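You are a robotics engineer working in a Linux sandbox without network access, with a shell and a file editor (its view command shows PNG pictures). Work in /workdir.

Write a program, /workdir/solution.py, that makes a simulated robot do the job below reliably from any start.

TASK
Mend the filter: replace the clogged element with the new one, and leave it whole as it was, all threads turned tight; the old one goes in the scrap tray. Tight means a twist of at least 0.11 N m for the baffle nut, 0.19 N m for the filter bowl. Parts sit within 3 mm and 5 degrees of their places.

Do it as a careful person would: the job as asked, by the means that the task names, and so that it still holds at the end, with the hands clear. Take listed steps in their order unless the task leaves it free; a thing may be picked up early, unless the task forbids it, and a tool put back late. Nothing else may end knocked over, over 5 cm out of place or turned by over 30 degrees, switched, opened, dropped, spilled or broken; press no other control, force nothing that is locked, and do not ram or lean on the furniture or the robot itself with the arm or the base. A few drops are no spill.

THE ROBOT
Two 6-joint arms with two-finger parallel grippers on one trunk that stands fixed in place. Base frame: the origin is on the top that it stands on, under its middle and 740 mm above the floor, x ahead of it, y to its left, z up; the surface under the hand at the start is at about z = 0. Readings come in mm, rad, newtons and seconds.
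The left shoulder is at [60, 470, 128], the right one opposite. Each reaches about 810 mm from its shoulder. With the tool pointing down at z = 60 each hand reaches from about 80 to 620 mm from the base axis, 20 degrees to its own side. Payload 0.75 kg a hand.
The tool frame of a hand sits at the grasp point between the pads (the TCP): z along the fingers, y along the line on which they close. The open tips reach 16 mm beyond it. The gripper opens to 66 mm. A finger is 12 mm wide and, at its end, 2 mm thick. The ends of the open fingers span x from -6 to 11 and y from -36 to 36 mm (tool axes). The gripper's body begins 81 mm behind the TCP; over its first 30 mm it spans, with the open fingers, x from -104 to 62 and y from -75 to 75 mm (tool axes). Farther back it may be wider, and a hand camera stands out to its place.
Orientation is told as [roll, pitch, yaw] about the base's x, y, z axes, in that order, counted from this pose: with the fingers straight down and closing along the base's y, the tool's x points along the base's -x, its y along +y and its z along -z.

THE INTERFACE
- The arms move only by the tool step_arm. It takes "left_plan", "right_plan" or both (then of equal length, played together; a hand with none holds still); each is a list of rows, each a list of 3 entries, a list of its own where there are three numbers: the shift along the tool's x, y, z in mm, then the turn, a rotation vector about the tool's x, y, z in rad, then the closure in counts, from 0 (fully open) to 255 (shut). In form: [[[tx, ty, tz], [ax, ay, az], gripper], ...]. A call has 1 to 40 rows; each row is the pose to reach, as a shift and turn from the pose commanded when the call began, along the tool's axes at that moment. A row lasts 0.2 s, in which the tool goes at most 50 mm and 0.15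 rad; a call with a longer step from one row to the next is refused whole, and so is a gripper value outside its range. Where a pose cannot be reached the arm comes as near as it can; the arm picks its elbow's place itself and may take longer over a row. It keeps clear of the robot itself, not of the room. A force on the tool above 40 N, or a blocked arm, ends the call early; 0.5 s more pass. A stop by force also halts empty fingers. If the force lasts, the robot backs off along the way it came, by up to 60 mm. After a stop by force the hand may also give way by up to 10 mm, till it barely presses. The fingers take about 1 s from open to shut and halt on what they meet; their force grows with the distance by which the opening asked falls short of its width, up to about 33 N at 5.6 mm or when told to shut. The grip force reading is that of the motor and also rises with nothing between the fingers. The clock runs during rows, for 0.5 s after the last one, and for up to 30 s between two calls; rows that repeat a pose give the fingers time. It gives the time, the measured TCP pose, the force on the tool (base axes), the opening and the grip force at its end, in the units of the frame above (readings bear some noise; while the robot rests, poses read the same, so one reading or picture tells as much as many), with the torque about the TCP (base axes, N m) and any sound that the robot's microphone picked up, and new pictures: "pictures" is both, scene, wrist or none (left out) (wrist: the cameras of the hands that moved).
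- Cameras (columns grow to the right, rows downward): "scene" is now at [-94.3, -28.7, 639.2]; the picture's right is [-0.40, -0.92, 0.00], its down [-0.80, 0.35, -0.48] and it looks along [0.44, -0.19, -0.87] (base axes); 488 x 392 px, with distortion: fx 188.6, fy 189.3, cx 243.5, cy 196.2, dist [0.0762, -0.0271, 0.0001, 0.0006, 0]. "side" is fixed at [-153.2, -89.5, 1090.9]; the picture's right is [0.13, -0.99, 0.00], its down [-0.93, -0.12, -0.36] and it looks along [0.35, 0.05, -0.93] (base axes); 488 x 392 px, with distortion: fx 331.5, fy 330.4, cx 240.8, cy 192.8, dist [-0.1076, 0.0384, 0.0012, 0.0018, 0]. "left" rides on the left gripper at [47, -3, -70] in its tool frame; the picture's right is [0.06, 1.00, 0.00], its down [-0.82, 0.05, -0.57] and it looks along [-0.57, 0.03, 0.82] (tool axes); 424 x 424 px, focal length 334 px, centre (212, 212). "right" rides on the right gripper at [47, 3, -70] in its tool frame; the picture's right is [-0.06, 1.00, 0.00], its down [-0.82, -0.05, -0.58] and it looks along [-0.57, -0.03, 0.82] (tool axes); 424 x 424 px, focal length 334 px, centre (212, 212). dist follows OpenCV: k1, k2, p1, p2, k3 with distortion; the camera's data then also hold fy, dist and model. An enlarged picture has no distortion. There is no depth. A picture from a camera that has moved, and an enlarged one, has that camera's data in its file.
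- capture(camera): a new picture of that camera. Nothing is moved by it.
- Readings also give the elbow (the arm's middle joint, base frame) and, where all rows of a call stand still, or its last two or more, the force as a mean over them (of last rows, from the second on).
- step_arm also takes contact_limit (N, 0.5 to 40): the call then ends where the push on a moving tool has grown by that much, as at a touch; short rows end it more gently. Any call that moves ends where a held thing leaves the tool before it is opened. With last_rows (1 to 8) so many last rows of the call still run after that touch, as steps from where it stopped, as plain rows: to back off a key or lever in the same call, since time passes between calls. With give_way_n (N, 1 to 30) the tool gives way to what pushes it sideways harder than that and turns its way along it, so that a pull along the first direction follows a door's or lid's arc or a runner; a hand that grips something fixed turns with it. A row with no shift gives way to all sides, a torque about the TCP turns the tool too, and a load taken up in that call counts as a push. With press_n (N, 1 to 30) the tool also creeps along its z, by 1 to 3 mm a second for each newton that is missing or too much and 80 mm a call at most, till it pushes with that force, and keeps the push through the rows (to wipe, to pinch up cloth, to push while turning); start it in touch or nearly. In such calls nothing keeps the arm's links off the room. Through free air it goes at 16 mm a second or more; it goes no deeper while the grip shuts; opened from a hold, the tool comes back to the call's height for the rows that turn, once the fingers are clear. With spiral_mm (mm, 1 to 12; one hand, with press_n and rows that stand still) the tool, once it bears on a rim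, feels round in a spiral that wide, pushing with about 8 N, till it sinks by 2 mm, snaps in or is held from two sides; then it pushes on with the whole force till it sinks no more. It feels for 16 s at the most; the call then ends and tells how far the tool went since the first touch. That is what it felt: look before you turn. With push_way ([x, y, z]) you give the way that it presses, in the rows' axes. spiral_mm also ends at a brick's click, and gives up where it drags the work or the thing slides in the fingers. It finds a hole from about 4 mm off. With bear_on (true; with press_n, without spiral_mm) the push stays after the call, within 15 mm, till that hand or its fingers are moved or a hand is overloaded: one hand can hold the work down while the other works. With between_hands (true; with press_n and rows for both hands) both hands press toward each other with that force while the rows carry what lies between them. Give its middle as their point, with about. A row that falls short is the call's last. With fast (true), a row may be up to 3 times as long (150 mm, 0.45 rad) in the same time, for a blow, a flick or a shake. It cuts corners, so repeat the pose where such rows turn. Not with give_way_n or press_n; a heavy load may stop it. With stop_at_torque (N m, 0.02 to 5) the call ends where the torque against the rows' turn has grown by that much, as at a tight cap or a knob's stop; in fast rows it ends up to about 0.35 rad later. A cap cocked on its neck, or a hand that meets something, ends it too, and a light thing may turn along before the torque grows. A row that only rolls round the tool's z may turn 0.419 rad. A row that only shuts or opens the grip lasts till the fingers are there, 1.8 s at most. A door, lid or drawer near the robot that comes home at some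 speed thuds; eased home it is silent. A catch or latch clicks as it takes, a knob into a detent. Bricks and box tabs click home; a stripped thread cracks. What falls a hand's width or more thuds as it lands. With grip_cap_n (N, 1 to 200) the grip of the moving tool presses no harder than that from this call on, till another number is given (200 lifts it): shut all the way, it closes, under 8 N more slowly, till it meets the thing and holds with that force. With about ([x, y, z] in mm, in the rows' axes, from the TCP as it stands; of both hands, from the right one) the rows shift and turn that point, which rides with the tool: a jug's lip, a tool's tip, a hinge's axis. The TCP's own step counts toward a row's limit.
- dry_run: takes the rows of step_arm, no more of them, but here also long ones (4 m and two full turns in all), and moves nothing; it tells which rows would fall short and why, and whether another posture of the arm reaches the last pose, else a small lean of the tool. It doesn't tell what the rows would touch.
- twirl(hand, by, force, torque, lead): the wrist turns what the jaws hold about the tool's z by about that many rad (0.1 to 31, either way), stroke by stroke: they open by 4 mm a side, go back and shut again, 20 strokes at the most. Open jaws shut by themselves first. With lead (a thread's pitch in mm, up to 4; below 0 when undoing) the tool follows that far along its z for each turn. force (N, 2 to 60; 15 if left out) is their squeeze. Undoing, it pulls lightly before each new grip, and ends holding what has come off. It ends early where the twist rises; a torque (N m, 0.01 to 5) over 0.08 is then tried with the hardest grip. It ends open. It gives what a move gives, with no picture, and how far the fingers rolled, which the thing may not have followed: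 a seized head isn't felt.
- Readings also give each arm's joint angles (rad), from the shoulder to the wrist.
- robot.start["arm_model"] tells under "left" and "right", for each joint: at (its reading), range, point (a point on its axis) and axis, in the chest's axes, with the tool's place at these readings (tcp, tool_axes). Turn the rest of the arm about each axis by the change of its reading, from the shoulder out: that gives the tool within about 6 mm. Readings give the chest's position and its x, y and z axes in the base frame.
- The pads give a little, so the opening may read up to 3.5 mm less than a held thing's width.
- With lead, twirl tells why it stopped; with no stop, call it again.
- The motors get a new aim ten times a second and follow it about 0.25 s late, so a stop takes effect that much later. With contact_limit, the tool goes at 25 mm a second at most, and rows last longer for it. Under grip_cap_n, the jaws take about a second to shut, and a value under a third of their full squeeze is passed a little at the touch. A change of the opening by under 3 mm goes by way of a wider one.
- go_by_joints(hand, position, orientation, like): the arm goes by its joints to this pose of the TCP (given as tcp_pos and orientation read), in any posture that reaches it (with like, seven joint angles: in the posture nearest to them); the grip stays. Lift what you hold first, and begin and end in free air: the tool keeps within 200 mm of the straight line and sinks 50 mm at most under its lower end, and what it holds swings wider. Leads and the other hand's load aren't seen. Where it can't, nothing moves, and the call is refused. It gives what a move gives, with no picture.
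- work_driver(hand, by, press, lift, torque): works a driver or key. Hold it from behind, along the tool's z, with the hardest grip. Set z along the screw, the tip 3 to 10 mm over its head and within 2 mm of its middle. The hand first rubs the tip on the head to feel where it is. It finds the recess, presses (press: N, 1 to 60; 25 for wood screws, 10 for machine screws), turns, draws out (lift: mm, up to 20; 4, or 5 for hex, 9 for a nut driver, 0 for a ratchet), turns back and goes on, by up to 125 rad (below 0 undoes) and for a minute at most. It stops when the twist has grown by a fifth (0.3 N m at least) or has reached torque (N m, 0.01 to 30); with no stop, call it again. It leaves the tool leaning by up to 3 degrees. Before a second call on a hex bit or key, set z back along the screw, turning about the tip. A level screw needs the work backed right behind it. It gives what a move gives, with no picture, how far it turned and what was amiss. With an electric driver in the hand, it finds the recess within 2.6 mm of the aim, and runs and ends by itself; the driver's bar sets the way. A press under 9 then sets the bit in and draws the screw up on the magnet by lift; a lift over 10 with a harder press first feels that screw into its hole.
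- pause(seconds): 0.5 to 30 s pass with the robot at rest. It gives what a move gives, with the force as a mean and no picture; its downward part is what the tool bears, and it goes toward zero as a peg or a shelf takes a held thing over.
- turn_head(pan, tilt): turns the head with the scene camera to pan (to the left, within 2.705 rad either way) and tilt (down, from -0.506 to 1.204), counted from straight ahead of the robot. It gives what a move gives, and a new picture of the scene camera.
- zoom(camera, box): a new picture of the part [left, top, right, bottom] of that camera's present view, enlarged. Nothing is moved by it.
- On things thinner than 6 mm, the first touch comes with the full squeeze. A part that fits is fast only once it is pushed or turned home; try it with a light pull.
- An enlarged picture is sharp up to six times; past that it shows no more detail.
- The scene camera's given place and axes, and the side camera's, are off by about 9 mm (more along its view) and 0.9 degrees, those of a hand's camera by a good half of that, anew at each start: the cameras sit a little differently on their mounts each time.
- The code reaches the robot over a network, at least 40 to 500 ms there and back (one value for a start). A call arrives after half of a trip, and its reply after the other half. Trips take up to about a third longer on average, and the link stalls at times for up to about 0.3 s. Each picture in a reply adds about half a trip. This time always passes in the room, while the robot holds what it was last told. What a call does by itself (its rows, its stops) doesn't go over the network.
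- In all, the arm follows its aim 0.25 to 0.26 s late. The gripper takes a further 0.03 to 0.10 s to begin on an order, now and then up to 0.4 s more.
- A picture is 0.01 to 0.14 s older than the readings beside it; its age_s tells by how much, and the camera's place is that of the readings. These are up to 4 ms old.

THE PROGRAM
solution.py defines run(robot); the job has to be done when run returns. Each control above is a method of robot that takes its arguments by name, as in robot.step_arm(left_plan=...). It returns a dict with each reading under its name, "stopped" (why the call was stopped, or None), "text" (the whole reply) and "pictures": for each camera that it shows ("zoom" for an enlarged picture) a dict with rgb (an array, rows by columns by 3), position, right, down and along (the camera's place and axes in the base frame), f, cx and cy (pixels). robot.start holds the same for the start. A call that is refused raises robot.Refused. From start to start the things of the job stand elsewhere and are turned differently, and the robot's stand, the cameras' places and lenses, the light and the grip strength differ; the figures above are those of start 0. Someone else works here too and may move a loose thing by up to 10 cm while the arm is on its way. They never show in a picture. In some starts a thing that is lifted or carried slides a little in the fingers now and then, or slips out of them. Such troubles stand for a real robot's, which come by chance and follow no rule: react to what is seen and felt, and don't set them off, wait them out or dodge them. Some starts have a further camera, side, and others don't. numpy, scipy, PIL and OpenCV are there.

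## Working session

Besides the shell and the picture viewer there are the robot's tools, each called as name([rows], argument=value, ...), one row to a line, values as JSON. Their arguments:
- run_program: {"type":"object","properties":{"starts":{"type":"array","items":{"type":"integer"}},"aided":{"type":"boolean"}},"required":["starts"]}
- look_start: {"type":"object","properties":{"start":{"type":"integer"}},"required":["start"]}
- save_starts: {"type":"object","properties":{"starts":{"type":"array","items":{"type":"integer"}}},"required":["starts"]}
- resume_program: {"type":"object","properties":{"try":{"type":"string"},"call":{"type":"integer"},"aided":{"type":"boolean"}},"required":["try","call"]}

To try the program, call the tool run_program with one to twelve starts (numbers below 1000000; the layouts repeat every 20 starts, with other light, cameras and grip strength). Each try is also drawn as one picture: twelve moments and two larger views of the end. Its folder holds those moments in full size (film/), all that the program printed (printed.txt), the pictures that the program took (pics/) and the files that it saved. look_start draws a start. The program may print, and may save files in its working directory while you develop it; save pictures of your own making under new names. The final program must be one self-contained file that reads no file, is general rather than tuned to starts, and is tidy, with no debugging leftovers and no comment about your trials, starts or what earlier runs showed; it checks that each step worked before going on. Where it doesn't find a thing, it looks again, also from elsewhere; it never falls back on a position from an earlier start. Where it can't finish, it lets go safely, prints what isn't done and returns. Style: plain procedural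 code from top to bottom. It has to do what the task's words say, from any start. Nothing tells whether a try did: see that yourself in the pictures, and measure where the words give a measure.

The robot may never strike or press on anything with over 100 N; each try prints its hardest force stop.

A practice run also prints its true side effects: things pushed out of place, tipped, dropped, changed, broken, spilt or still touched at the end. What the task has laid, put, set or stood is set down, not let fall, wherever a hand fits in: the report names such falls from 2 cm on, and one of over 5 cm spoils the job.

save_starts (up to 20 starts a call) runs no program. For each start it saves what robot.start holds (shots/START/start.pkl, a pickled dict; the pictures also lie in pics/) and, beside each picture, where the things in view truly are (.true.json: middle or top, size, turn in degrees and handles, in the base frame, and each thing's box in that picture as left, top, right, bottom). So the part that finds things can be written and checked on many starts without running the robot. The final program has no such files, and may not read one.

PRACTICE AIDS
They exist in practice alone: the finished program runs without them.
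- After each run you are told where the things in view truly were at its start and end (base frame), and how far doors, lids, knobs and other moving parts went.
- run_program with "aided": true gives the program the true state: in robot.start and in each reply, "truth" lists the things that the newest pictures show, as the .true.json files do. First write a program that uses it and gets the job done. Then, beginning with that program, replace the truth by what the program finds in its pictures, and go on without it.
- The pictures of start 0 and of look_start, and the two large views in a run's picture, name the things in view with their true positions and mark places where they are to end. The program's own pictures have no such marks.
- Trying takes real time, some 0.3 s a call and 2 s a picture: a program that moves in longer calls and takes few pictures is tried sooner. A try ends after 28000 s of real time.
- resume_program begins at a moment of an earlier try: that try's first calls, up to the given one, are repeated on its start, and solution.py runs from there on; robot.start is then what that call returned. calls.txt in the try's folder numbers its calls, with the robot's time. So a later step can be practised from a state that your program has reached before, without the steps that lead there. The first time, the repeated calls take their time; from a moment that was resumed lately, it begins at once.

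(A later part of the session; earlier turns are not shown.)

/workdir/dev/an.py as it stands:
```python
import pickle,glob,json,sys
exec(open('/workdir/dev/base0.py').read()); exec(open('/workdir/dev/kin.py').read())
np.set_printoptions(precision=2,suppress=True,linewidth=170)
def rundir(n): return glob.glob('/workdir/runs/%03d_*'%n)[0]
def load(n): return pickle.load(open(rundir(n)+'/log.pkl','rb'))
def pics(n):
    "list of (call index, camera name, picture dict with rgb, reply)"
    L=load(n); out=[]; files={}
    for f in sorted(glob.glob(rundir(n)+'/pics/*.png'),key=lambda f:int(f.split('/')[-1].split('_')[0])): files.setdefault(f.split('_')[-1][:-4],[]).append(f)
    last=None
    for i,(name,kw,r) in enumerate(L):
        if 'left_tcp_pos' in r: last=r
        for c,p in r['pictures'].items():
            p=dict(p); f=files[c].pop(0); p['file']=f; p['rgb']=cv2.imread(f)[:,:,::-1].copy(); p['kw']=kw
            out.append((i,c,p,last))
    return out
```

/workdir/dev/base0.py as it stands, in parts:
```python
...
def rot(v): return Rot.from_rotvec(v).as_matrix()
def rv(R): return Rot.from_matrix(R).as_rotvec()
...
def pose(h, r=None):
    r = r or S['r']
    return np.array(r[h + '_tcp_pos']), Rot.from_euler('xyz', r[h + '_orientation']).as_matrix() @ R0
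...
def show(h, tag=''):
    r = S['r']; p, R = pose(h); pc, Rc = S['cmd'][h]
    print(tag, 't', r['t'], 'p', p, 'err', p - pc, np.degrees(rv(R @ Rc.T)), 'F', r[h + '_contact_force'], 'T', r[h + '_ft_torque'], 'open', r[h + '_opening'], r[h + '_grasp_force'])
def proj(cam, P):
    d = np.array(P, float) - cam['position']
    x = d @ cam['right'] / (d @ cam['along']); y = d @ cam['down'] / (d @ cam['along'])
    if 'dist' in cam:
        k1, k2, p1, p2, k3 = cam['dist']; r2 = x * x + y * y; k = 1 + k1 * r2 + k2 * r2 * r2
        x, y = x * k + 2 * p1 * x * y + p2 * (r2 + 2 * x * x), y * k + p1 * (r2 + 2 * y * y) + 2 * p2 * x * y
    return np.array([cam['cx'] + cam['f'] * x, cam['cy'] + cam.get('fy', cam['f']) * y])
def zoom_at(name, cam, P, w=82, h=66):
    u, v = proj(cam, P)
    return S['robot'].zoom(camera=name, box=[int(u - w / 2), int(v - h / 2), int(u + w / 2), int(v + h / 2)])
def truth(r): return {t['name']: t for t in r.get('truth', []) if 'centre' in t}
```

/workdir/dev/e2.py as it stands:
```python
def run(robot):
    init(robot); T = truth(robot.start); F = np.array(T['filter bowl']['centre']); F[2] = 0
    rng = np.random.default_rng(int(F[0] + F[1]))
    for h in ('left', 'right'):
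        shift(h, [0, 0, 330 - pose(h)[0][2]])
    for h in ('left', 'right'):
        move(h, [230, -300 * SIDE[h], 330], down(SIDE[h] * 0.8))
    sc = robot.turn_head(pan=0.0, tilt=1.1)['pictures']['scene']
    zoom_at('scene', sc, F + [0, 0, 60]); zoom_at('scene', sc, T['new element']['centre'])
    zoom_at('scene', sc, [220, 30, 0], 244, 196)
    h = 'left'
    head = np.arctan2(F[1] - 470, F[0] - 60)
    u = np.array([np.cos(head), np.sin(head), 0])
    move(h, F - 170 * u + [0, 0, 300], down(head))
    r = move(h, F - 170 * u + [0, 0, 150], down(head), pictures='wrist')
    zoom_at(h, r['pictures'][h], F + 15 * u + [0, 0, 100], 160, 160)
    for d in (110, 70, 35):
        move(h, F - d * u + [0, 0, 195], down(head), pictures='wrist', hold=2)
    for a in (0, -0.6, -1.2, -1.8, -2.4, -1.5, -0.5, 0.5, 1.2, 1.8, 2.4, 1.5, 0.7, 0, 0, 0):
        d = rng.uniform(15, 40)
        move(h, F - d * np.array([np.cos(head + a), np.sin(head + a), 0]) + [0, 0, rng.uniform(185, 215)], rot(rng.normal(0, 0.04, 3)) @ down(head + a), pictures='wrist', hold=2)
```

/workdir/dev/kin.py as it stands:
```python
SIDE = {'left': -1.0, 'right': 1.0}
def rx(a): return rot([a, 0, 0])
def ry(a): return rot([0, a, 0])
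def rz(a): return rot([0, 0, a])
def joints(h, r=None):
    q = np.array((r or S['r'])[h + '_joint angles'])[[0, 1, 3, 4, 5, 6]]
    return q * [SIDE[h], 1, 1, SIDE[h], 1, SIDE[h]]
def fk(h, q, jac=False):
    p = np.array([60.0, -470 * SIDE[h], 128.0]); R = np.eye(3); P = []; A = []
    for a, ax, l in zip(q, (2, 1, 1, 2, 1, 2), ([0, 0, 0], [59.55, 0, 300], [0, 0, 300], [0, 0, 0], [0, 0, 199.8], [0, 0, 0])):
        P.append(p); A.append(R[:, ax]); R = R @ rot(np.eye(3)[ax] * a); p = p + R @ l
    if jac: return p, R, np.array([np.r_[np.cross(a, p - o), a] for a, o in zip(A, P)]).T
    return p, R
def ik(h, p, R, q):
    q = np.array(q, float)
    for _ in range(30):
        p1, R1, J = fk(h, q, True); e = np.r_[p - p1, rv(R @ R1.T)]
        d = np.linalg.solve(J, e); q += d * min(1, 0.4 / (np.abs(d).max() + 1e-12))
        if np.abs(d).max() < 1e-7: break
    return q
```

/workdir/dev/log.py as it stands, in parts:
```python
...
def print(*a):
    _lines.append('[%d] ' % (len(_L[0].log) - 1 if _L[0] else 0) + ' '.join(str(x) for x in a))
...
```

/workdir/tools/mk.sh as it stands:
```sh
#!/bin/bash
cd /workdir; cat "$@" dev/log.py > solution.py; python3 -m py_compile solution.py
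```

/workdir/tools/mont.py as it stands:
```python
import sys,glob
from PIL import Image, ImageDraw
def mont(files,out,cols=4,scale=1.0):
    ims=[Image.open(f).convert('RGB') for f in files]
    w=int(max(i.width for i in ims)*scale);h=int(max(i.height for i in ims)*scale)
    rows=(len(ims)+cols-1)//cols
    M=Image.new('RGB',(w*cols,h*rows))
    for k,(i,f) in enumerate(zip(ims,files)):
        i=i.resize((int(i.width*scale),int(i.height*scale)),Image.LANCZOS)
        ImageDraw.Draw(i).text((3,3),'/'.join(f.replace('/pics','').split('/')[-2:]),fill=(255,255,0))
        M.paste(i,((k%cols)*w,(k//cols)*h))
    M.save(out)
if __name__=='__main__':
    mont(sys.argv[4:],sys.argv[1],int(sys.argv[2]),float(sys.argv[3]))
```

run_program(starts=[0,1,6,9,16], aided=true)

```text
start 0: the program ran to its end; ended at 11 s after 11 calls; force stops 0; side effects: none; picture: runs/005_start0/film.png
truly, at the start (base frame, mm): new element middle [55.0, -61.0, 18.0], turned -86.0 degrees; baffle nut middle [164.0, 0.0, 102.0], turned -90.0 degrees; filter bowl middle [164.0, 0.0, 97.0], turned -90.0 degrees; clogged element middle [164.0, 0.0, 76.0], turned -90.0 degrees; scrap tray top [156.0, -215.0, 4.0], turned -65.0 degrees; leaflet holder middle [479.0, 540.0, 107.0], turned -90.0 degrees; scrap tray middle [156.0, -215.0, 15.0], turned -65.0 degrees
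truly, at the end (base frame, mm): new element middle [55.0, -61.0, 18.0], turned -86.0 degrees; baffle nut middle [164.0, 0.0, 102.0], turned -90.0 degrees; filter bowl middle [164.0, 0.0, 97.0], turned -90.0 degrees; clogged element middle [164.0, 0.0, 76.0], turned -90.0 degrees; scrap tray top [156.0, -215.0, 4.0], turned -65.0 degrees; leaflet middle [434.0, 33.0, 133.0], turned -81.0 degrees; scrap tray middle [156.0, -215.0, 15.0], turned -65.0 degrees
solution.py", line 101, in f
    rep = getattr(s.r, name)(**kw)
           ~~~~~~~~~~~~^^
Refused: 464 is not a number from 0 to 424

start 1: the program ran to its end; ended at 13 s after 11 calls; force stops 0; side effects: none; picture: runs/005_start1/film.png
truly, at the start (base frame, mm): new element middle [120.0, 47.0, 18.0], turned -176.0 degrees; baffle nut middle [214.0, 0.0, 102.0], turned -90.0 degrees; filter bowl middle [214.0, 0.0, 97.0], turned -90.0 degrees; clogged element middle [214.0, 0.0, 76.0], turned -90.0 degrees; scrap tray top [202.0, -191.0, 4.0], turned -102.0 degrees; leaflet middle [454.0, 4.0, 133.0], turned -92.0 degrees; scrap tray middle [202.0, -191.0, 15.0], turned -102.0 degrees
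truly, at the end (base frame, mm): new element middle [120.0, 47.0, 18.0], turned -176.0 degrees; baffle nut middle [214.0, 0.0, 102.0], turned -90.0 degrees; filter bowl middle [214.0, 0.0, 97.0], turned -90.0 degrees; clogged element middle [214.0, 0.0, 76.0], turned -90.0 degrees; scrap tray top [202.0, -191.0, 4.0], turned -102.0 degrees; leaflet middle [454.0, 4.0, 133.0], turned -92.0 degrees; scrap tray middle [202.0, -191.0, 15.0], turned -102.0 degrees
solution.py", line 101, in f
    rep = getattr(s.r, name)(**kw)
           ~~~~~~~~~~~~^^
Refused: 475 is not a number from 0 to 424

start 6: the program ran to its end; ended at 11 s after 11 calls; force stops 0; side effects: none; picture: runs/005_start6/film.png
truly, at the start (base frame, mm): new element middle [236.0, 188.0, 18.0], turned -132.0 degrees; baffle nut middle [164.0, 100.0, 102.0], turned -90.0 degrees; filter bowl middle [164.0, 100.0, 97.0], turned -90.0 degrees; clogged element middle [164.0, 100.0, 76.0], turned -90.0 degrees; scrap tray top [203.0, -96.0, 4.0], turned -102.0 degrees; leaflet middle [478.0, 28.0, 133.0], turned -88.0 degrees; leaflet holder middle [479.0, 640.0, 107.0], turned -90.0 degrees
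truly, at the end (base frame, mm): new element middle [236.0, 188.0, 18.0], turned -132.0 degrees; baffle nut middle [164.0, 100.0, 102.0], turned -90.0 degrees; filter bowl middle [164.0, 100.0, 97.0], turned -90.0 degrees; clogged element middle [164.0, 100.0, 76.0], turned -90.0 degrees; scrap tray top [203.0, -96.0, 4.0], turned -102.0 degrees; scrap tray middle [203.0, -96.0, 15.0], turned -102.0 degrees; leaflet middle [478.0, 28.0, 133.0], turned -88.0 degrees
solution.py", line 101, in f
    rep = getattr(s.r, name)(**kw)
           ~~~~~~~~~~~~^^
Refused: 458 is not a number from 0 to 424

start 9: the program ran to its end; ended at 12 s after 11 calls; force stops 0; side effects: none; picture: runs/005_start9/film.png
truly, at the start (base frame, mm): new element middle [332.0, 8.0, 18.0], turned 41.0 degrees; baffle nut middle [264.0, 0.0, 102.0], turned -90.0 degrees; filter bowl middle [264.0, 0.0, 97.0], turned -90.0 degrees; clogged element middle [264.0, 0.0, 76.0], turned -90.0 degrees; scrap tray top [357.0, -202.0, 4.0], turned -85.0 degrees; leaflet holder middle [579.0, 540.0, 107.0], turned -90.0 degrees; scrap tray middle [357.0, -202.0, 15.0], turned -85.0 degrees; leaflet middle [538.0, 133.0, 133.0], turned -77.0 degrees
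truly, at the end (base frame, mm): new element middle [332.0, 8.0, 18.0], turned 41.0 degrees; baffle nut middle [264.0, 0.0, 102.0], turned -90.0 degrees; filter bowl middle [264.0, 0.0, 97.0], turned -90.0 degrees; clogged element middle [264.0, 0.0, 76.0], turned -90.0 degrees; scrap tray top [357.0, -202.0, 4.0], turned -85.0 degrees; leaflet middle [538.0, 133.0, 133.0], turned -77.0 degrees; scrap tray middle [357.0, -202.0, 15.0], turned -85.0 degrees
solution.py", line 101, in f
    rep = getattr(s.r, name)(**kw)
           ~~~~~~~~~~~~^^
Refused: 463 is not a number from 0 to 424

start 16: the program ran to its end; ended at 11 s after 11 calls; force stops 0; side effects: none; picture: runs/005_start16/film.png
truly, at the start (base frame, mm): new element middle [140.0, 172.0, 18.0], turned 130.0 degrees; baffle nut middle [264.0, 100.0, 102.0], turned -90.0 degrees; filter bowl middle [264.0, 100.0, 97.0], turned -90.0 degrees; clogged element middle [264.0, 100.0, 76.0], turned -90.0 degrees; scrap tray top [251.0, -140.0, 4.0], turned -69.0 degrees; scrap tray middle [251.0, -140.0, 15.0], turned -69.0 degrees; leaflet middle [532.0, 125.0, 133.0], turned -93.0 degrees
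truly, at the end (base frame, mm): new element middle [140.0, 172.0, 18.0], turned 130.0 degrees; baffle nut middle [264.0, 100.0, 102.0], turned -90.0 degrees; filter bowl middle [264.0, 100.0, 97.0], turned -90.0 degrees; clogged element middle [264.0, 100.0, 76.0], turned -90.0 degrees; scrap tray top [251.0, -140.0, 4.0], turned -69.0 degrees; scrap tray middle [251.0, -140.0, 15.0], turned -69.0 degrees; leaflet middle [532.0, 125.0, 133.0], turned -93.0 degrees
solution.py", line 101, in f
    rep = getattr(s.r, name)(**kw)
           ~~~~~~~~~~~~^^
Refused: 455 is not a number from 0 to 424
```

```bash
cd /workdir; python3 tools/mont.py /tmp/m.png 4 1 $(for n in 005 006 007 008; do ls runs/${n}*/pics/*zoom.png | tail -1; done) $(for n in 005 006 007 008; do ls runs/${n}*/pics/*zoom.png | tail -2 | head -1; done)
```

```text
ls: cannot access 'runs/006*/pics/*zoom.png': No such file or directory
ls: cannot access 'runs/007*/pics/*zoom.png': No such file or directory
ls: cannot access 'runs/008*/pics/*zoom.png': No such file or directory
ls: cannot access 'runs/006*/pics/*zoom.png': No such file or directory
ls: cannot access 'runs/007*/pics/*zoom.png': No such file or directory
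ls: cannot access 'runs/008*/pics/*zoom.png': No such file or directory
```

View /tmp/m.png

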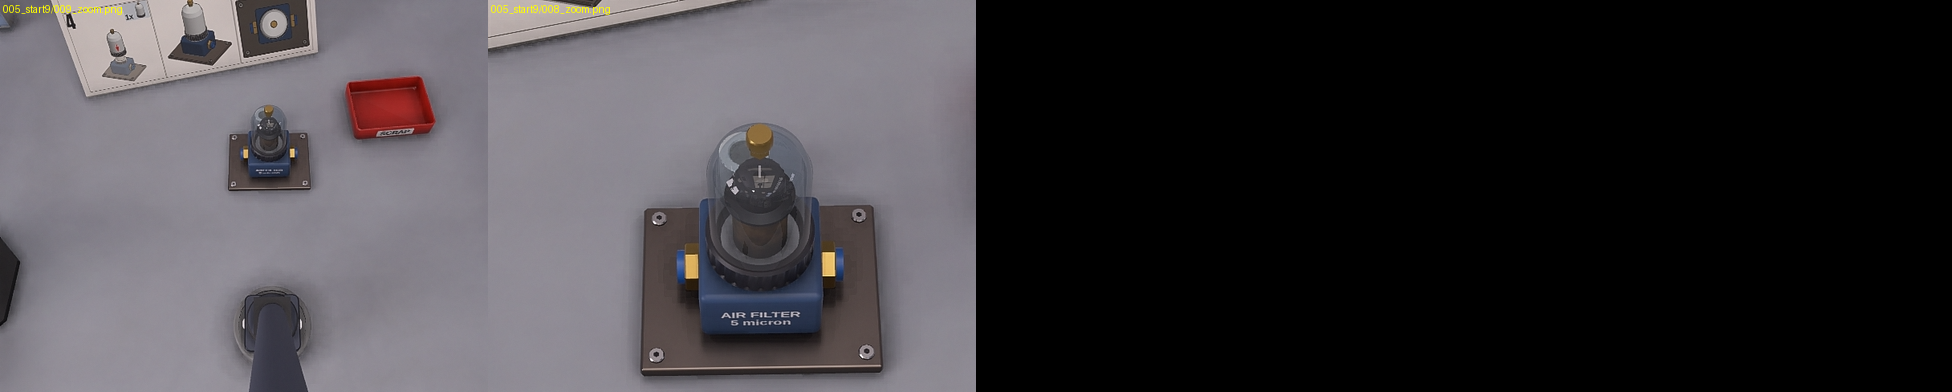

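```bash
cd /workdir; python3 - <<'E'
s=open('dev/base0.py').read()
s=s.replace("    u, v = proj(cam, P)\n","    u, v = proj(cam, P); H, W = cam['rgb'].shape[:2]; u = np.clip(u, w / 2, W - w / 2); v = np.clip(v, h / 2, H - h / 2)\n")
open('dev/base0.py','w').write(s)
s=open('dev/an.py').read()
s=s.replace("def rundir(n): return glob.glob('/workdir/runs/%03d_*'%n)[0]","def rundir(n): return n if isinstance(n,str) else glob.glob('/workdir/runs/%03d_*'%n)[0] if isinstance(n,int) else glob.glob('/workdir/runs/%03d_start%d'%n)[0]")
open('dev/an.py','w').write(s)
s=open('dev/log.py').read()
s=s.replace("[-300:]","[-120:]")
open('dev/log.py','w').write(s)
E
sed -i 's/F - 170 \* u/F - 140 * u/g' dev/e2.py; tools/mk.sh dev/base0.py dev/kin.py dev/e2.py
```

```text
(no output)
```

run_program(starts=[0,6,9,16], aided=true)

```text
start 0: the program ran to its end; ended at 51 s after 30 calls; force stops 0; side effects: none; picture: runs/006_start0/film.png
truly, at the start (base frame, mm): new element middle [55.0, -61.0, 18.0], turned -86.0 degrees; baffle nut middle [164.0, 0.0, 102.0], turned -90.0 degrees; filter bowl middle [164.0, 0.0, 97.0], turned -90.0 degrees; clogged element middle [164.0, 0.0, 76.0], turned -90.0 degrees; scrap tray top [156.0, -215.0, 4.0], turned -65.0 degrees; leaflet holder middle [479.0, 540.0, 107.0], turned -90.0 degrees; scrap tray middle [156.0, -215.0, 15.0], turned -65.0 degrees
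truly, at the end (base frame, mm): new element middle [55.0, -61.0, 18.0], turned -86.0 degrees; baffle nut middle [164.0, 0.0, 102.0], turned -90.0 degrees; filter bowl middle [164.0, 0.0, 97.0], turned -90.0 degrees; clogged element middle [164.0, 0.0, 76.0], turned -90.0 degrees; scrap tray top [156.0, -215.0, 4.0], turned -65.0 degrees; leaflet middle [434.0, 33.0, 133.0], turned -81.0 degrees; scrap tray middle [156.0, -215.0, 15.0], turned -65.0 degrees

start 6: the program ran to its end; ended at 49 s after 30 calls; force stops 0; side effects: none; picture: runs/006_start6/film.png
truly, at the start (base frame, mm): new element middle [236.0, 188.0, 18.0], turned -132.0 degrees; baffle nut middle [164.0, 100.0, 102.0], turned -90.0 degrees; filter bowl middle [164.0, 100.0, 97.0], turned -90.0 degrees; clogged element middle [164.0, 100.0, 76.0], turned -90.0 degrees; scrap tray top [203.0, -96.0, 4.0], turned -102.0 degrees; leaflet middle [478.0, 28.0, 133.0], turned -88.0 degrees; leaflet holder middle [479.0, 640.0, 107.0], turned -90.0 degrees
truly, at the end (base frame, mm): new element middle [236.0, 188.0, 18.0], turned -132.0 degrees; baffle nut middle [164.0, 100.0, 102.0], turned -90.0 degrees; filter bowl middle [164.0, 100.0, 97.0], turned -90.0 degrees; clogged element middle [164.0, 100.0, 76.0], turned -90.0 degrees; scrap tray top [203.0, -96.0, 4.0], turned -102.0 degrees; scrap tray middle [203.0, -96.0, 15.0], turned -102.0 degrees; leaflet middle [478.0, 28.0, 133.0], turned -88.0 degrees

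start 9: the program ran to its end; ended at 52 s after 30 calls; force stops 0; side effects: none; picture: runs/006_start9/film.png
truly, at the start (base frame, mm): new element middle [332.0, 8.0, 18.0], turned 41.0 degrees; baffle nut middle [264.0, 0.0, 102.0], turned -90.0 degrees; filter bowl middle [264.0, 0.0, 97.0], turned -90.0 degrees; clogged element middle [264.0, 0.0, 76.0], turned -90.0 degrees; scrap tray top [357.0, -202.0, 4.0], turned -85.0 degrees; leaflet holder middle [579.0, 540.0, 107.0], turned -90.0 degrees; scrap tray middle [357.0, -202.0, 15.0], turned -85.0 degrees; leaflet middle [538.0, 133.0, 133.0], turned -77.0 degrees
truly, at the end (base frame, mm): new element middle [332.0, 8.0, 18.0], turned 41.0 degrees; baffle nut middle [264.0, 0.0, 102.0], turned -90.0 degrees; filter bowl middle [264.0, 0.0, 97.0], turned -90.0 degrees; clogged element middle [264.0, 0.0, 76.0], turned -90.0 degrees; scrap tray top [357.0, -202.0, 4.0], turned -85.0 degrees; scrap tray middle [357.0, -202.0, 15.0], turned -85.0 degrees; leaflet middle [538.0, 133.0, 133.0], turned -77.0 degrees

start 16: the program ran to its end; ended at 50 s after 30 calls; force stops 0; side effects: none; picture: runs/006_start16/film.png
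truly, at the start (base frame, mm): new element middle [140.0, 172.0, 18.0], turned 130.0 degrees; baffle nut middle [264.0, 100.0, 102.0], turned -90.0 degrees; filter bowl middle [264.0, 100.0, 97.0], turned -90.0 degrees; clogged element middle [264.0, 100.0, 76.0], turned -90.0 degrees; scrap tray top [251.0, -140.0, 4.0], turned -69.0 degrees; scrap tray middle [251.0, -140.0, 15.0], turned -69.0 degrees; leaflet middle [532.0, 125.0, 133.0], turned -93.0 degrees
truly, at the end (base frame, mm): new element middle [140.0, 172.0, 18.0], turned 130.0 degrees; baffle nut middle [264.0, 100.0, 102.0], turned -90.0 degrees; filter bowl middle [264.0, 100.0, 97.0], turned -90.0 degrees; clogged element middle [264.0, 100.0, 76.0], turned -90.0 degrees; scrap tray top [251.0, -140.0, 4.0], turned -69.0 degrees; leaflet middle [532.0, 125.0, 133.0], turned -93.0 degrees; scrap tray middle [251.0, -140.0, 15.0], turned -69.0 degrees
```

```bash
cd /workdir; python3 tools/mont.py /tmp/m.png 4 1 $(for d in runs/006*; do ls $d/pics/*zoom.png | tail -1; done) $(for d in runs/006*; do ls $d/pics/*left.png | head -4 | tail -1; done)
```

```text
(no output)
```

View /tmp/m.png

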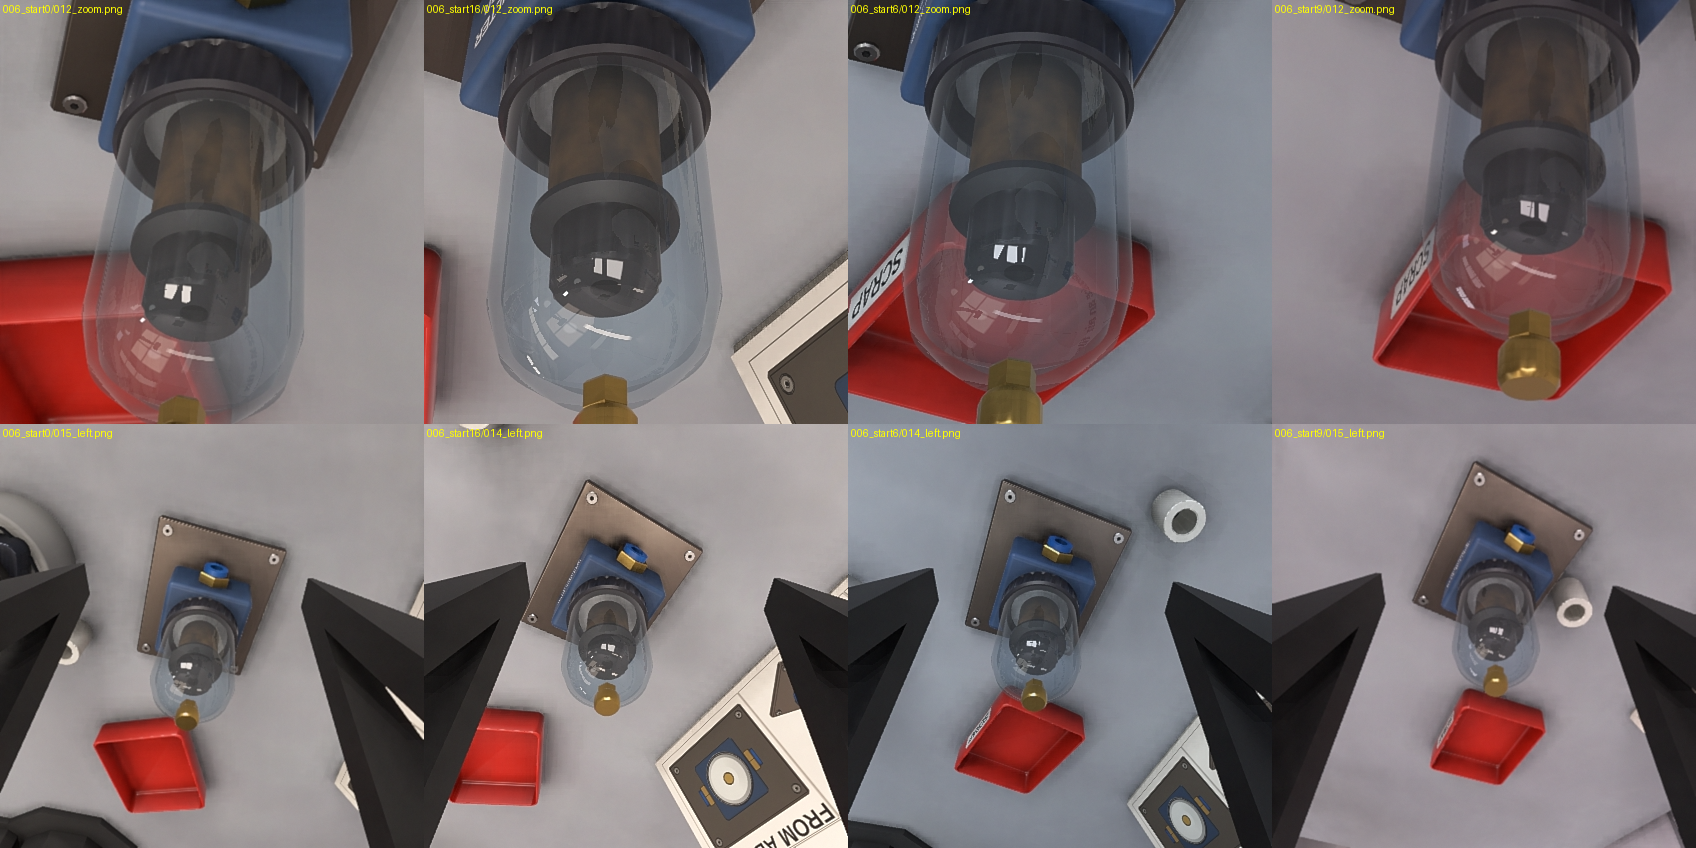

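```bash
cd /workdir; cat > dev/vis0.py <<'E'
from scipy.optimize import least_squares
SCREWS = np.array([[a * 42.0, b * 57.0, 7.0] for a in (-1, 1) for b in (-1, 1)])
def axes(cam): return np.array([cam['right'], cam['down'], cam['along']]).T
def with_pose(cam, p, R): return dict(cam, position=p, right=R[:, 0], down=R[:, 1], along=R[:, 2])
def plan(cam, c, half, z, s, img=None):
    g = np.arange(-half, half + 1e-6, 1 / s)
    X, Y = np.meshgrid(c[0] + g, c[1] + g, indexing='ij')
    uv = proj(cam, np.stack([X, Y, np.full_like(X, z)], -1)).astype(np.float32)
    return cv2.remap(cam['rgb'] if img is None else img, uv[0], uv[1], cv2.INTER_CUBIC)
def peak(m, i, j):
    f = lambda a, b, c: np.clip((a - c) / (2 * (a - 2 * b + c) - 1e-9), -1, 1)
    return np.array([i + f(*m[i - 1:i + 2, j]), j + f(*m[i, j - 1:j + 2])])
def find_screws(cam, F, slack=45, s=2.5, thr=0.55):
    half = 72 + slack; half = 2 * int(half / 2)
    im = plan(cam, F, half, SCREWS[0, 2], s)[:, :, 2].astype(np.float32)
    g = np.arange(-15, 16) / s; rr = np.hypot(*np.meshgrid(g, g))
    t = np.clip(4.6 - rr, 0, 1) * np.clip(rr - 1.1, 0, 1)
    m = np.pad(cv2.matchTemplate(im, cv2.GaussianBlur(t.astype(np.float32), (0, 0), 0.8), cv2.TM_CCOEFF_NORMED), 15)
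    md = cv2.dilate(np.clip(m, 0.3, 1), np.ones((7, 7)))
    c = int(half * s); k = int(slack * s); best = (0,)
    for sc in np.arange(0.92, 1.09, 0.02):
        for a in np.arange(-0.12, 0.121, 0.02):
            o = np.round((SCREWS @ rz(a).T)[:, :2] * sc * s).astype(int) + c
            tot = sum(md[i - k:i + k + 1, j - k:j + k + 1] for i, j in o)
            if tot.max() > best[0]: best = (tot.max(), o + np.unravel_index(tot.argmax(), tot.shape) - k)
    out = {}
    for n, (i, j) in enumerate(best[1]):
        w = m[i - 5:i + 6, j - 5:j + 6]
        if w.shape == (11, 11) and w.max() > thr:
            a, b = np.unravel_index(w.argmax(), w.shape)
            xy = F[:2] + (peak(m, i - 5 + a, j - 5 + b) - c) / s
            uv = proj(cam, [*xy, SCREWS[0, 2]])
            if uv.min() > 7 and uv.max() < 417: out[n] = (uv, w.max())
    return out
def find_knob(cam, P):
    rgb = cam['rgb'].astype(np.float32)
    y = (np.minimum(rgb[..., 0], 1.3 * rgb[..., 1]) - rgb[..., 2]) / (rgb[..., 0] + 15)
    m = cv2.morphologyEx((y > 0.3).astype(np.uint8), cv2.MORPH_OPEN, cv2.getStructuringElement(2, (15, 15)))
    n, lab, st, ce = cv2.connectedComponentsWithStats(m)
    if n < 2: return None
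    k = 1 + np.argmax(st[1:, 4]); return ce[k]
E
cat > /tmp/a.py <<'E'
exec(open('/workdir/dev/an.py').read()); exec(open('/workdir/dev/vis0.py').read())
D={}
for st in (0,6,9,16):
    L=load((6,st)); F=np.array(truth(L[0][2])['filter bowl']['centre']); F[2]=0
    V=[]
    for i,c,p,r in pics((6,st)):
        if c!='left' or i<12: continue
        sc=find_screws(p,F); kb=find_knob(p,F)
        pm,Rm=pose('left',r)
        mount=(Rm.T@(p['position']-pm),Rm.T@axes(p))
        V.append((i,{k:v for k,v in p.items() if k!='rgb'},r,sc,kb,mount))
        if st==0: print(i,{k:round(float(v[1]),2) for k,v in sc.items()},mount[0],np.degrees(rv(mount[1])),p['f'])
    D[st]=(F,V)
pickle.dump(D,open('/tmp/D.pkl','wb'))
E
python3 /tmp/a.py
cat > /tmp/b.py <<'E'
exec(open('/workdir/dev/an.py').read()); exec(open('/workdir/dev/vis0.py').read())
D=pickle.load(open('/tmp/D.pkl','rb')); h='left'
def grav(q):
    a,b,c=q[1]+0.196,q[1]+q[2],q[1]+q[2]+q[4]
    w=0.1*np.sin(c); e=0.4*np.sin(b)+w; s=0.6*np.sin(a)+e
    return np.array([s,e,w])
for st,(F,V) in D.items():
    mp=np.mean([v[5][0] for v in V],0); mR=Rot.from_matrix([v[5][1] for v in V]).mean().as_matrix()
    Q=[ik(h,*pose(h,v[2]),joints(h,v[2])) for v in V]
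    def res(x,pr=False):
        out=[]
        for (i,p,r,sc,kb,m),q in zip(V,Q):
            qq=q+x[:6]; qq[[1,2,4]]+=x[6:9]*grav(q)
            P,R=fk(h,qq); cam=with_pose(p,P+R@(mp+x[9:12]),R@rot(x[12:15])@mR)
            e=[proj(cam,F+SCREWS[k]*[1+x[17],1+x[18],1]+[0,0,x[15]])-v[0] for k,v in sc.items()]
            if kb is not None: e.append((proj(cam,F+[0,0,141+x[16]])-kb)*0.5)
            if pr: print(i,np.concatenate(e))
            out+=e
        return np.r_[np.concatenate(out),x[:6]/0.03,x[6:9]/0.03,x[9:12]/4,x[12:15]/0.01,x[15:17]/3,x[17:]/0.02]
    s=least_squares(res,np.zeros(19),x_scale='jac',loss='soft_l1')
    x=s.x; print(st,'rms',np.sqrt(np.mean(s.fun[:-19]**2)),'off',x[:6]*1000,'sag',x[6:9]*1000,'cam',x[9:12],x[12:15]*1000,x[15:17],x[17:]*100)
    if st==9: res(x,True)
E
python3 /tmp/b.py
```

```text
12 {0: 0.59, 1: 0.85, 3: 0.84} [ 46.95  -2.47 -70.03] [-28.11 -26.32  83.68] 333.7
13 {0: 0.69, 1: 0.87, 3: 0.91} [ 47.1   -2.47 -70.24] [-28.19 -26.38  83.7 ] 333.7
14 {0: 0.77, 1: 0.89, 2: 0.67, 3: 0.93} [ 46.63  -2.67 -70.45] [-28.17 -26.34  83.66] 333.7
15 {0: 0.74, 1: 0.84, 2: 0.77, 3: 0.93} [ 47.16  -2.51 -70.25] [-28.12 -26.35  83.68] 333.7
16 {1: 0.82, 3: 0.83} [ 47.55  -2.45 -70.26] [-28.08 -26.41  83.59] 333.7
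17 {0: 0.85, 1: 0.86, 2: 0.91} [ 47.16  -2.31 -70.37] [-28.05 -26.4   83.64] 333.7
18 {0: 0.87, 1: 0.83, 2: 0.87, 3: 0.88} [ 47.8   -2.48 -70.05] [-28.01 -26.47  83.62] 333.7
19 {0: 0.86, 1: 0.77, 3: 0.92} [ 47.4   -3.05 -70.12] [-28.06 -26.44  83.61] 333.7
20 {0: 0.82, 1: 0.88, 2: 0.89, 3: 0.86} [ 47.64  -2.19 -69.94] [-28.06 -26.46  83.66] 333.7
21 {1: 0.8, 2: 0.88, 3: 0.85} [ 47.23  -2.64 -69.97] [-28.18 -26.34  83.64] 333.7
22 {0: 0.81, 1: 0.86, 2: 0.71, 3: 0.93} [ 46.71  -2.78 -70.37] [-28.12 -26.41  83.56] 333.7
23 {0: 0.84, 1: 0.85, 2: 0.68, 3: 0.9} [ 47.24  -2.74 -70.19] [-28.18 -26.49  83.64] 333.7
24 {1: 0.91, 2: 0.94, 3: 0.86} [ 47.11  -3.31 -69.94] [-28.03 -26.48  83.58] 333.7
25 {1: 0.85, 2: 0.92} [ 46.92  -3.06 -70.01] [-28.08 -26.52  83.61] 333.7
26 {1: 0.85, 2: 0.96, 3: 0.91} [ 46.81  -2.94 -70.17] [-28.15 -26.53  83.58] 333.7
27 {0: 0.8, 1: 0.77, 3: 0.92} [ 46.6   -3.02 -70.27] [-28.09 -26.44  83.64] 333.7
28 {0: 0.75, 1: 0.88, 2: 0.81, 3: 0.93} [ 46.63  -2.36 -70.3 ] [-28.1  -26.38  83.59] 333.7
29 {0: 0.79, 1: 0.86, 2: 0.79, 3: 0.93} [ 46.86  -2.25 -70.16] [-28.12 -26.45  83.61] 333.7
30 {0: 0.77, 1: 0.83, 2: 0.56, 3: 0.93} [ 46.88  -2.68 -70.29] [-28.09 -26.37  83.66] 333.7
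0 rms 0.7278376996602213 off [ 35.15 -10.53   6.14 -50.36  54.65  62.48] sag [ 2.91 -1.46 -3.61] cam [ 2.64  6.13 -4.32] [7.54 1.64 2.05] [1.49 0.24] [ 3.09 -1.15]
6 rms 0.37424087012642804 off [  4.04   1.25   5.05   4.71   3.83 -26.82] sag [-7.43  2.45  1.48] cam [0.01 2.12 2.45] [-1.6   1.98 -2.89] [-0.35 -0.33] [ 3.18 -1.24]
9 rms 0.42945255506626673 off [  5.67 -17.88   2.17 -36.07 -17.82   0.18] sag [ 6.14 -5.05  4.04] cam [ 3.02 -3.76 -0.19] [ 2.96 -7.4   0.79] [4.78 2.87] [ 2.95 -1.28]
12 [-0.46 -0.35 -0.37  0.02]
13 [-0.05  0.11 -0.15  0.36 -0.08 -2.44]
14 [ 0.21  0.29  0.19  0.1   0.31 -1.89]
15 [-0.03  0.64 -0.16  0.13 -0.07  0.25]
16 [ 0.58  0.32  0.57  0.24  0.17 -0.06]
17 [-0.45 -0.45 -0.73 -0.17 -0.42 -0.29]
18 [-0.32 -0.29 -0.44 -0.24 -0.95 -0.17 -0.51 -0.1  -0.57  0.04]
19 [ 0.13 -0.07  0.55  0.34  0.36  0.56  0.13  0.26]
20 [ 0.37 -0.19  0.05 -0.18 -0.31 -0.29 -0.15 -0.37]
21 [ 0.48 -0.13  0.31 -0.28 -0.18 -0.24]
22 [ 0.16  0.34  0.41 -0.12  0.26  0.28  0.14  0.26]
23 [-0.12 -0.38  0.18 -0.05 -0.04  0.06 -0.29  0.42 -0.03  0.62]
24 [ 0.06 -0.13  0.25 -0.57  0.23  0.24]
25 [ 0.47 -0.14  0.4  -0.05  0.51  0.05  0.53  0.1 ]
26 [-0.39 -0.86 -0.05 -0.25 -0.21 -0.47 -1.36 -0.17  0.28  0.44]
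27 [ 0.19  0.1   0.06  0.01  0.28 -0.19 -0.16  0.18  0.23 -0.07]
28 [0.52 0.42 0.3  0.25 0.27 0.46 0.14 0.18]
29 [-0.42  0.22 -0.37  0.12 -0.28  0.21]
30 [-0.15  0.56 -0.25  0.21 -0.12 -0.03]
16 rms 0.4966409257902328 off [-7.71 36.38 -9.94 65.09 35.43  6.69] sag [-25.8   -4.98   1.35] cam [-3.6  -2.81  2.42] [0.6  0.56 1.47] [-0.21 -1.78] [ 2.84 -1.57]
```

```bash
cd /workdir; sed -i 's/a \* 42.0, b \* 57.0, 7.0/a * 43.3, b * 56.3, 7.5/' dev/vis0.py; python3 /tmp/a.py >/dev/null; cat > /tmp/b.py <<'E'
exec(open('/workdir/dev/an.py').read()); exec(open('/workdir/dev/vis0.py').read())
D=pickle.load(open('/tmp/D.pkl','rb')); h='left'
def grav(q):
    a,b,c=q[1]+0.196,q[1]+q[2],q[1]+q[2]+q[4]
    w=0.1*np.sin(c); e=0.4*np.sin(b)+w; s=0.6*np.sin(a)+e
    return np.array([s,e,w])
for st,(F,V) in D.items():
  allq=np.array([joints(h,v[2]) for v in V])
  for j in range(6):
    ds=np.arange(1.2,3,0.0005); sc=[abs(np.exp(2j*np.pi*allq[:,j]*1000/d).mean()) for d in ds]; print(round(ds[np.argmax(sc)],4),round(max(sc),2),end='; ')
  print()
  mp=np.mean([v[5][0] for v in V],0); mR=Rot.from_matrix([v[5][1] for v in V]).mean().as_matrix()
  print(mp,np.std([v[5][0] for v in V],0),'fk-tcp',np.std([fk(h,joints(h,v[2]))[0]-pose(h,v[2])[0] for v in V],0),'fk-cam',np.std([(lambda P,R:P+R@mp)(*fk(h,joints(h,v[2])))-v[1]['position'] for v in V],0))
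  for mode in ('tcp','cam','q'):
    if mode=='tcp': Q=[ik(h,*pose(h,v[2]),joints(h,v[2])) for v in V]
    if mode=='q': Q=[joints(h,v[2]) for v in V]
    if mode=='cam': Q=[ik(h,v[1]['position']-axes(v[1])@mR.T@mp,axes(v[1])@mR.T,joints(h,v[2])) for v in V]
    def res(x,pr=False):
        out=[]
        for (i,p,r,sc,kb,m),q in zip(V,Q):
            qq=q+x[:6]; qq[[1,2,4]]+=x[6:9]*grav(q)
            P,R=fk(h,qq); cam=with_pose(p,P+R@(mp+x[9:12]),R@rot(x[12:15])@mR)
            e=[proj(cam,F+SCREWS[k]*[1+x[17],1+x[18],1]+[0,0,x[15]])-v[0] for k,v in sc.items()]
            if kb is not None and i>14: e.append((proj(cam,F+[0,0,141+x[16]])-kb)*0.5)
            if pr: print(i,np.round(q*1000),np.concatenate(e))
            out+=e
        return np.r_[np.concatenate(out),x[:6]/0.1,x[6:9]/0.1,x[9:12]/10,x[12:15]/0.03,x[15:17]/10,x[17:]/0.06]
    s=least_squares(res,np.zeros(19),x_scale='jac',loss='soft_l1')
    x=s.x; print(st,mode,'rms %.2f'%np.sqrt(np.mean(s.fun[:-19]**2)),'off',x[:6]*1000,'sag',x[6:9]*1000,'cam',x[9:12],x[12:15]*1000,x[15:17],x[17:]*100)
    if st==0 and mode=='cam': res(x,True)
E
python3 /tmp/b.py
```

```text
2.343 0.73; 2.3415 0.67; 2.432 0.55; 1.328 0.57; 2.3415 0.54; 2.3415 0.68; 
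[ 47.07  -2.65 -70.18] [0.34 0.3  0.15] fk-tcp [0.29 0.2  0.4 ] fk-cam [0.33 0.26 0.32]
0 tcp rms 0.73 off [ 35.42 -10.03   9.24 -50.86  57.69  62.21] sag [  1.7  -16.64 -26.93] cam [ 2.83  6.01 -5.72] [7.03 0.96 2.53] [3.67 2.52] [-0.   -0.01]
0 cam rms 0.68 off [ 35.63 -13.45  13.74 -52.38  57.61  62.61] sag [  4.48 -24.83 -36.81] cam [ 2.91  6.12 -5.37] [6.29 1.36 2.52] [2.64 1.93] [0.4  0.34]
12 [-1355.    48.  1640.    11.  1470.    -4.] [1.22 0.62 1.74 0.01 2.01 0.21]
13 [-1353.   186.  1460.    12.  1512.    -2.] [ 0.57  0.15  0.77 -0.41  0.95 -0.21]
14 [-1352.   307.  1285.    12.  1566.    -1.] [ 0.1  -0.27  0.42 -0.57  0.17 -0.45  0.52 -0.24]
15 [-1335.   328.  1255.   -31.  1520.     0.] [-0.63  0.25 -0.65 -0.33 -0.67 -0.36 -0.53  0.09  0.02 -1.08]
16 [-1273.   325.  1243.   -69.  1602.   714.] [ 3.18  5.35  0.33 -0.45  0.84 -0.01  0.33  0.49]
17 [-1302.   435.  1035.   -26.  1698.  1267.] [-0.48 -0.2  -0.72 -0.47 -0.83 -0.35 -0.1  -0.02]
18 [-1275.   542.   900.   -22.  1770.  1831.] [-0.08  0.03 -0.23 -0.1  -0.28 -0.17  0.02 -0.36  0.12  0.07]
19 [-1341.   565.   824.    87.  1763.  2426.] [ 0.4  -0.08  0.32  0.22  0.4  -0.6   0.03 -0.36]
20 [-1318.   418.  1105.   115.  1591.  1536.] [ 0.24  0.41  0.35  0.06  0.39  0.35  0.76 -0.07  0.25 -0.24]
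21 [-1318.   357.  1213.   -10.  1576.   609.] [-0.47  0.08 -0.72  0.12 -0.24  0.22  0.13  0.79]
22 [-1371.   366.  1139.    -2.  1642.  -478.] [-0.43 -0.06 -0.28 -0.32 -0.73 -0.27 -0.18  0.11 -0.09  0.41]
23 [-1413.   400.  1140.   -32.  1613. -1250.] [ 0.32 -0.23  0.29 -0.    0.72 -0.33  0.15  0.2   0.54 -0.21]
24 [-1412.   500.   936.    20.  1734. -1880.] [ 0.11  0.59  0.44  0.05 -0.17  0.55 -0.06  0.51]
25 [-1383.   600.   828.   -33.  1763. -2413.] [ 0.05  0.45  0.4   0.06 -0.44  0.61]
26 [-1432.   488.  1014.    65.  1689. -1589.] [-0.41 -0.05 -0.15 -0.37 -0.56  0.25 -0.31  0.85]
27 [-1404.   387.  1145.    43.  1622.  -765.] [-0.49  0.06 -0.24 -0.22 -0.4   0.3  -0.04  0.7 ]
28 [-1356.   358.  1204.    14.  1631.    58.] [-0.18  0.03  0.09 -0.36 -0.24 -0.3   0.13  0.03  0.14 -1.34]
29 [-1346.   357.  1208.    -5.  1595.     7.] [-0.49  0.25 -0.35  0.08 -0.51 -0.08 -0.29  0.46  0.   -0.87]
30 [-1369.   397.  1169.    43.  1614.   -62.] [-0.37  0.22 -0.04  0.37 -0.66  0.03 -0.28  0.56 -0.13 -0.62]
0 q rms 0.77 off [ 36.21 -13.29  40.29 -51.53  56.95  62.29] sag [  4.72 -91.19 -81.72] cam [ 3.2   5.74 -6.61] [6.34 1.94 2.6 ] [2.02 2.25] [0.96 0.85]
2.341 0.59; 1.4735 0.51; 2.341 0.62; 1.2475 0.55; 2.3385 0.55; 2.569 0.66; 
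[ 47.05  -2.96 -70.21] [0.31 0.29 0.13] fk-tcp [0.17 0.27 0.3 ] fk-cam [0.24 0.25 0.22]
6 tcp rms 0.33 off [  4.12   2.     3.45   4.63   2.45 -26.42] sag [-7.51  9.11 10.32] cam [0.72 2.09 3.34] [-1.65 -0.39 -3.2 ] [-2.4  -2.53] [0.22 0.12]
6 cam rms 0.32 off [  5.4   -3.82   0.98   3.36   8.24 -25.01] sag [-0.2   4.83 -4.28] cam [0.59 2.01 1.3 ] [-2.15 -0.77 -3.05] [2.08 1.5 ] [ 0.08 -0.06]
6 q rms 0.48 off [  4.02  -0.92  -9.     4.48   1.2  -27.52] sag [-2.5  43.69 60.9 ] cam [1.49 2.17 2.46] [-2.41 -5.03 -3.34] [-0.67 -2.1 ] [-0.06 -0.15]
1.3825 0.47; 2.3405 0.62; 1.4135 0.65; 1.271 0.52; 1.4 0.6; 2.2935 0.69; 
[ 47.31  -2.62 -70.21] [0.32 0.3  0.14] fk-tcp [0.35 0.28 0.29] fk-cam [0.4  0.28 0.31]
9 tcp rms 0.30 off [  5.4  -24.68   7.04 -35.8  -17.67  -0.44] sag [ 13.09 -16.78   9.11] cam [ 4.07 -3.82 -1.59] [  2.55 -12.52   1.39] [7.49 4.26] [-0.39 -0.37]
9 cam rms 0.31 off [  5.05 -29.38   3.35 -36.08 -17.82  -0.74] sag [17.86 -5.18 11.69] cam [ 3.82 -3.66 -0.4 ] [  2.6  -12.15   1.31] [6.83 3.46] [-0.57 -0.49]
9 q rms 0.49 off [  5.8  -35.42  25.79 -36.06 -22.45  -0.32] sag [ 22.79 -47.34   0.27] cam [ 4.17 -3.9  -0.35] [  2.44 -14.24   1.43] [5.86 2.19] [-0.45 -0.4 ]
1.2015 0.52; 2.343 0.72; 1.745 0.56; 2.3425 0.62; 1.742 0.68; 1.807 0.71; 
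[ 47.48  -2.8  -70.26] [0.33 0.35 0.13] fk-tcp [0.23 0.24 0.34] fk-cam [0.31 0.26 0.28]
16 tcp rms 0.38 off [ -8.14  42.66 -15.07  65.13  37.15   5.93] sag [-32.12   1.06  29.72] cam [-2.32 -2.94  5.08] [ 0.09 -3.82  1.8 ] [-3.64 -5.68] [-0.02 -0.15]
16 cam rms 0.36 off [ -8.22  43.41 -37.85  66.73  42.92   6.08] sag [-31.62  40.39  46.17] cam [-1.99 -3.05  4.98] [ 0.63 -4.41  1.85] [-1.41 -3.78] [-0.14 -0.27]
16 q rms 0.43 off [ -8.32  33.2  -21.57  65.59  30.59   4.03] sag [-18.4   34.12  73.22] cam [-2.86 -2.91  5.78] [ 0.44 -3.42  1.63] [-5.8  -7.73] [-0.23 -0.2 ]
```

```bash
cd /workdir; cat >> dev/vis0.py <<'E'
def finger_corners(images):
    g = np.max([cv2.GaussianBlur(im.max(2), (0, 0), 0.6) for im in images], 0).astype(np.float32)
    out = []
    for s, x0 in ((1, 0), (-1, 212)):
        w = cv2.resize(g[80:260, x0:x0 + 212], None, fx=4, fy=4, interpolation=cv2.INTER_CUBIC)
        level = (np.percentile(w, 8) + np.percentile(w, 60)) / 2
        n, lab, st, _ = cv2.connectedComponentsWithStats((w < level).astype(np.uint8))
        v, u = np.nonzero(lab == 1 + np.argmax(st[1:, 4]))
        for d in ((0.7 * s, -0.7), (s, 0.12)):
            t = u * d[0] + v * d[1]; k = t > t.max() - 1.5
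            out.append([(u[k].mean() + 0.5) / 4 - 0.5 + x0, (v[k].mean() + 0.5) / 4 - 0.5 + 80])
    return np.array(out)
E
cat > /tmp/c.py <<'E'
exec(open('/workdir/dev/an.py').read()); exec(open('/workdir/dev/vis0.py').read())
O=[];ims=[]
def add(key,h,p,r,images):
    pm,Rm=pose(h,r); cam=with_pose(p,Rm.T@(p['position']-pm),Rm.T@axes(p))
    c=finger_corners(images); O.append((key,cam,r[h+'_opening'],c))
for s in range(20):
    d=pickle.load(open(f'shots/{s}/start.pkl','rb'))
    for h in ('left','right'): add((s,h),h,d['pictures'][h],d,[d['pictures'][h]['rgb']])
for h in ('left','right'):
    print(h,np.mean([o[1]['position'] for o in O if o[0][1]==h],0),np.round(Rot.from_matrix([axes(o[1]) for o in O if o[0][1]==h]).mean().as_matrix().T,4).tolist(),set(o[1]['f'] for o in O),np.std([o[1]['position'] for o in O if o[0][1]==h],0))
for i,c,p,r in pics(4):
    if i in (4,5,6,7): add((0,'left'),'left',p,r,[p['rgb']])
for st in (0,6,9,16):
    P=[x for x in pics((6,st)) if x[1]=='left'][2:9]
    add((st,'left'),'left',P[0][2],P[0][3],[x[2]['rgb'] for x in P])
keys=sorted(set(o[0] for o in O))
def pts(g,op): return np.array([[g[0],-op/2-g[1],g[2]],[g[3],-op/2-g[4],g[5]],[g[0],op/2+g[1],g[2]],[g[3],op/2+g[4],g[5]]])
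def res(x):
    out=[]
    for k,cam,op,c in O:
        m=x[6+6*keys.index(k):][:6]
        out.append((proj(with_pose(cam,cam['position']+m[:3],rot(m[3:])@axes(cam)),pts(x,op)).T-c).ravel()/0.6)
    return np.r_[np.concatenate(out),(x[6:].reshape(-1,6)/[3,3,3,.005,.005,.005]).ravel()]
x=np.r_[5,0,16,-5,0,16,np.zeros(6*len(keys))]
for it in range(2):
    s=least_squares(res,x,x_scale='jac',loss='soft_l1' if it==0 else 'linear',f_scale=2,max_nfev=20); x=s.x
    e=np.abs(s.fun[:8*len(O)].reshape(-1,8)).max(1)*0.6; print(x[:6],np.round(e,1))
    O=[o for o,k in zip(O,e) if k<2.5]
M=x[6:].reshape(-1,6); print(M.std(0)*[1,1,1,1000,1000,1000])
for st in (0,6,9,16): print(st,M[keys.index((st,'left'))]*[1,1,1,1000,1000,1000])
E
python3 /tmp/c.py
```

```text
left [ 47.12  -2.8  -69.97] [[0.0595, 0.9982, -0.0003], [-0.8167, 0.0485, -0.5751], [-0.574, 0.0344, 0.8181]] {333.7} [0.56 0.3  0.69]
right [ 47.37   2.79 -70.39] [[-0.0599, 0.9982, -0.0001], [-0.8166, -0.0491, -0.5751], [-0.5741, -0.0344, 0.8181]] {333.7} [0.75 0.64 0.34]
[ 5.13 -0.34 16.64 -4.98 -0.61 16.51] [  2.  103.2  67.7  95.4  66.5   2.3  50.4  11.6  13.   84.6  52.1  48.1  82.    7.6  51.8  49.6  21.5  27.9  79.   35.2  60.7   2.    2.   91.1  84.6 129.7  64.7  30.
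  87.9  96.8  75.9  74.4  42.9   3.9  13.9  45.9   1.3  53.7   2.8  13.7   2.1   1.5   1.7  68.    2.6   8.9   2.9  10.2]
[ 8.01 -0.03 16.48 -1.92  0.03 16.64] [1.3 1.2 0.7 0.7 0.5 0.7 0.5 1.4]
[1.98 1.04 0.83 1.5  0.55 2.32]
0 [  2.09   4.63  -4.44   6.3    0.7  -10.62]
6 [ 0.  0. -0. -0. -0. -0.]
9 [-0. -0.  0.  0. -0. -0.]
16 [ 0. -0.  0.  0.  0. -0.]
```

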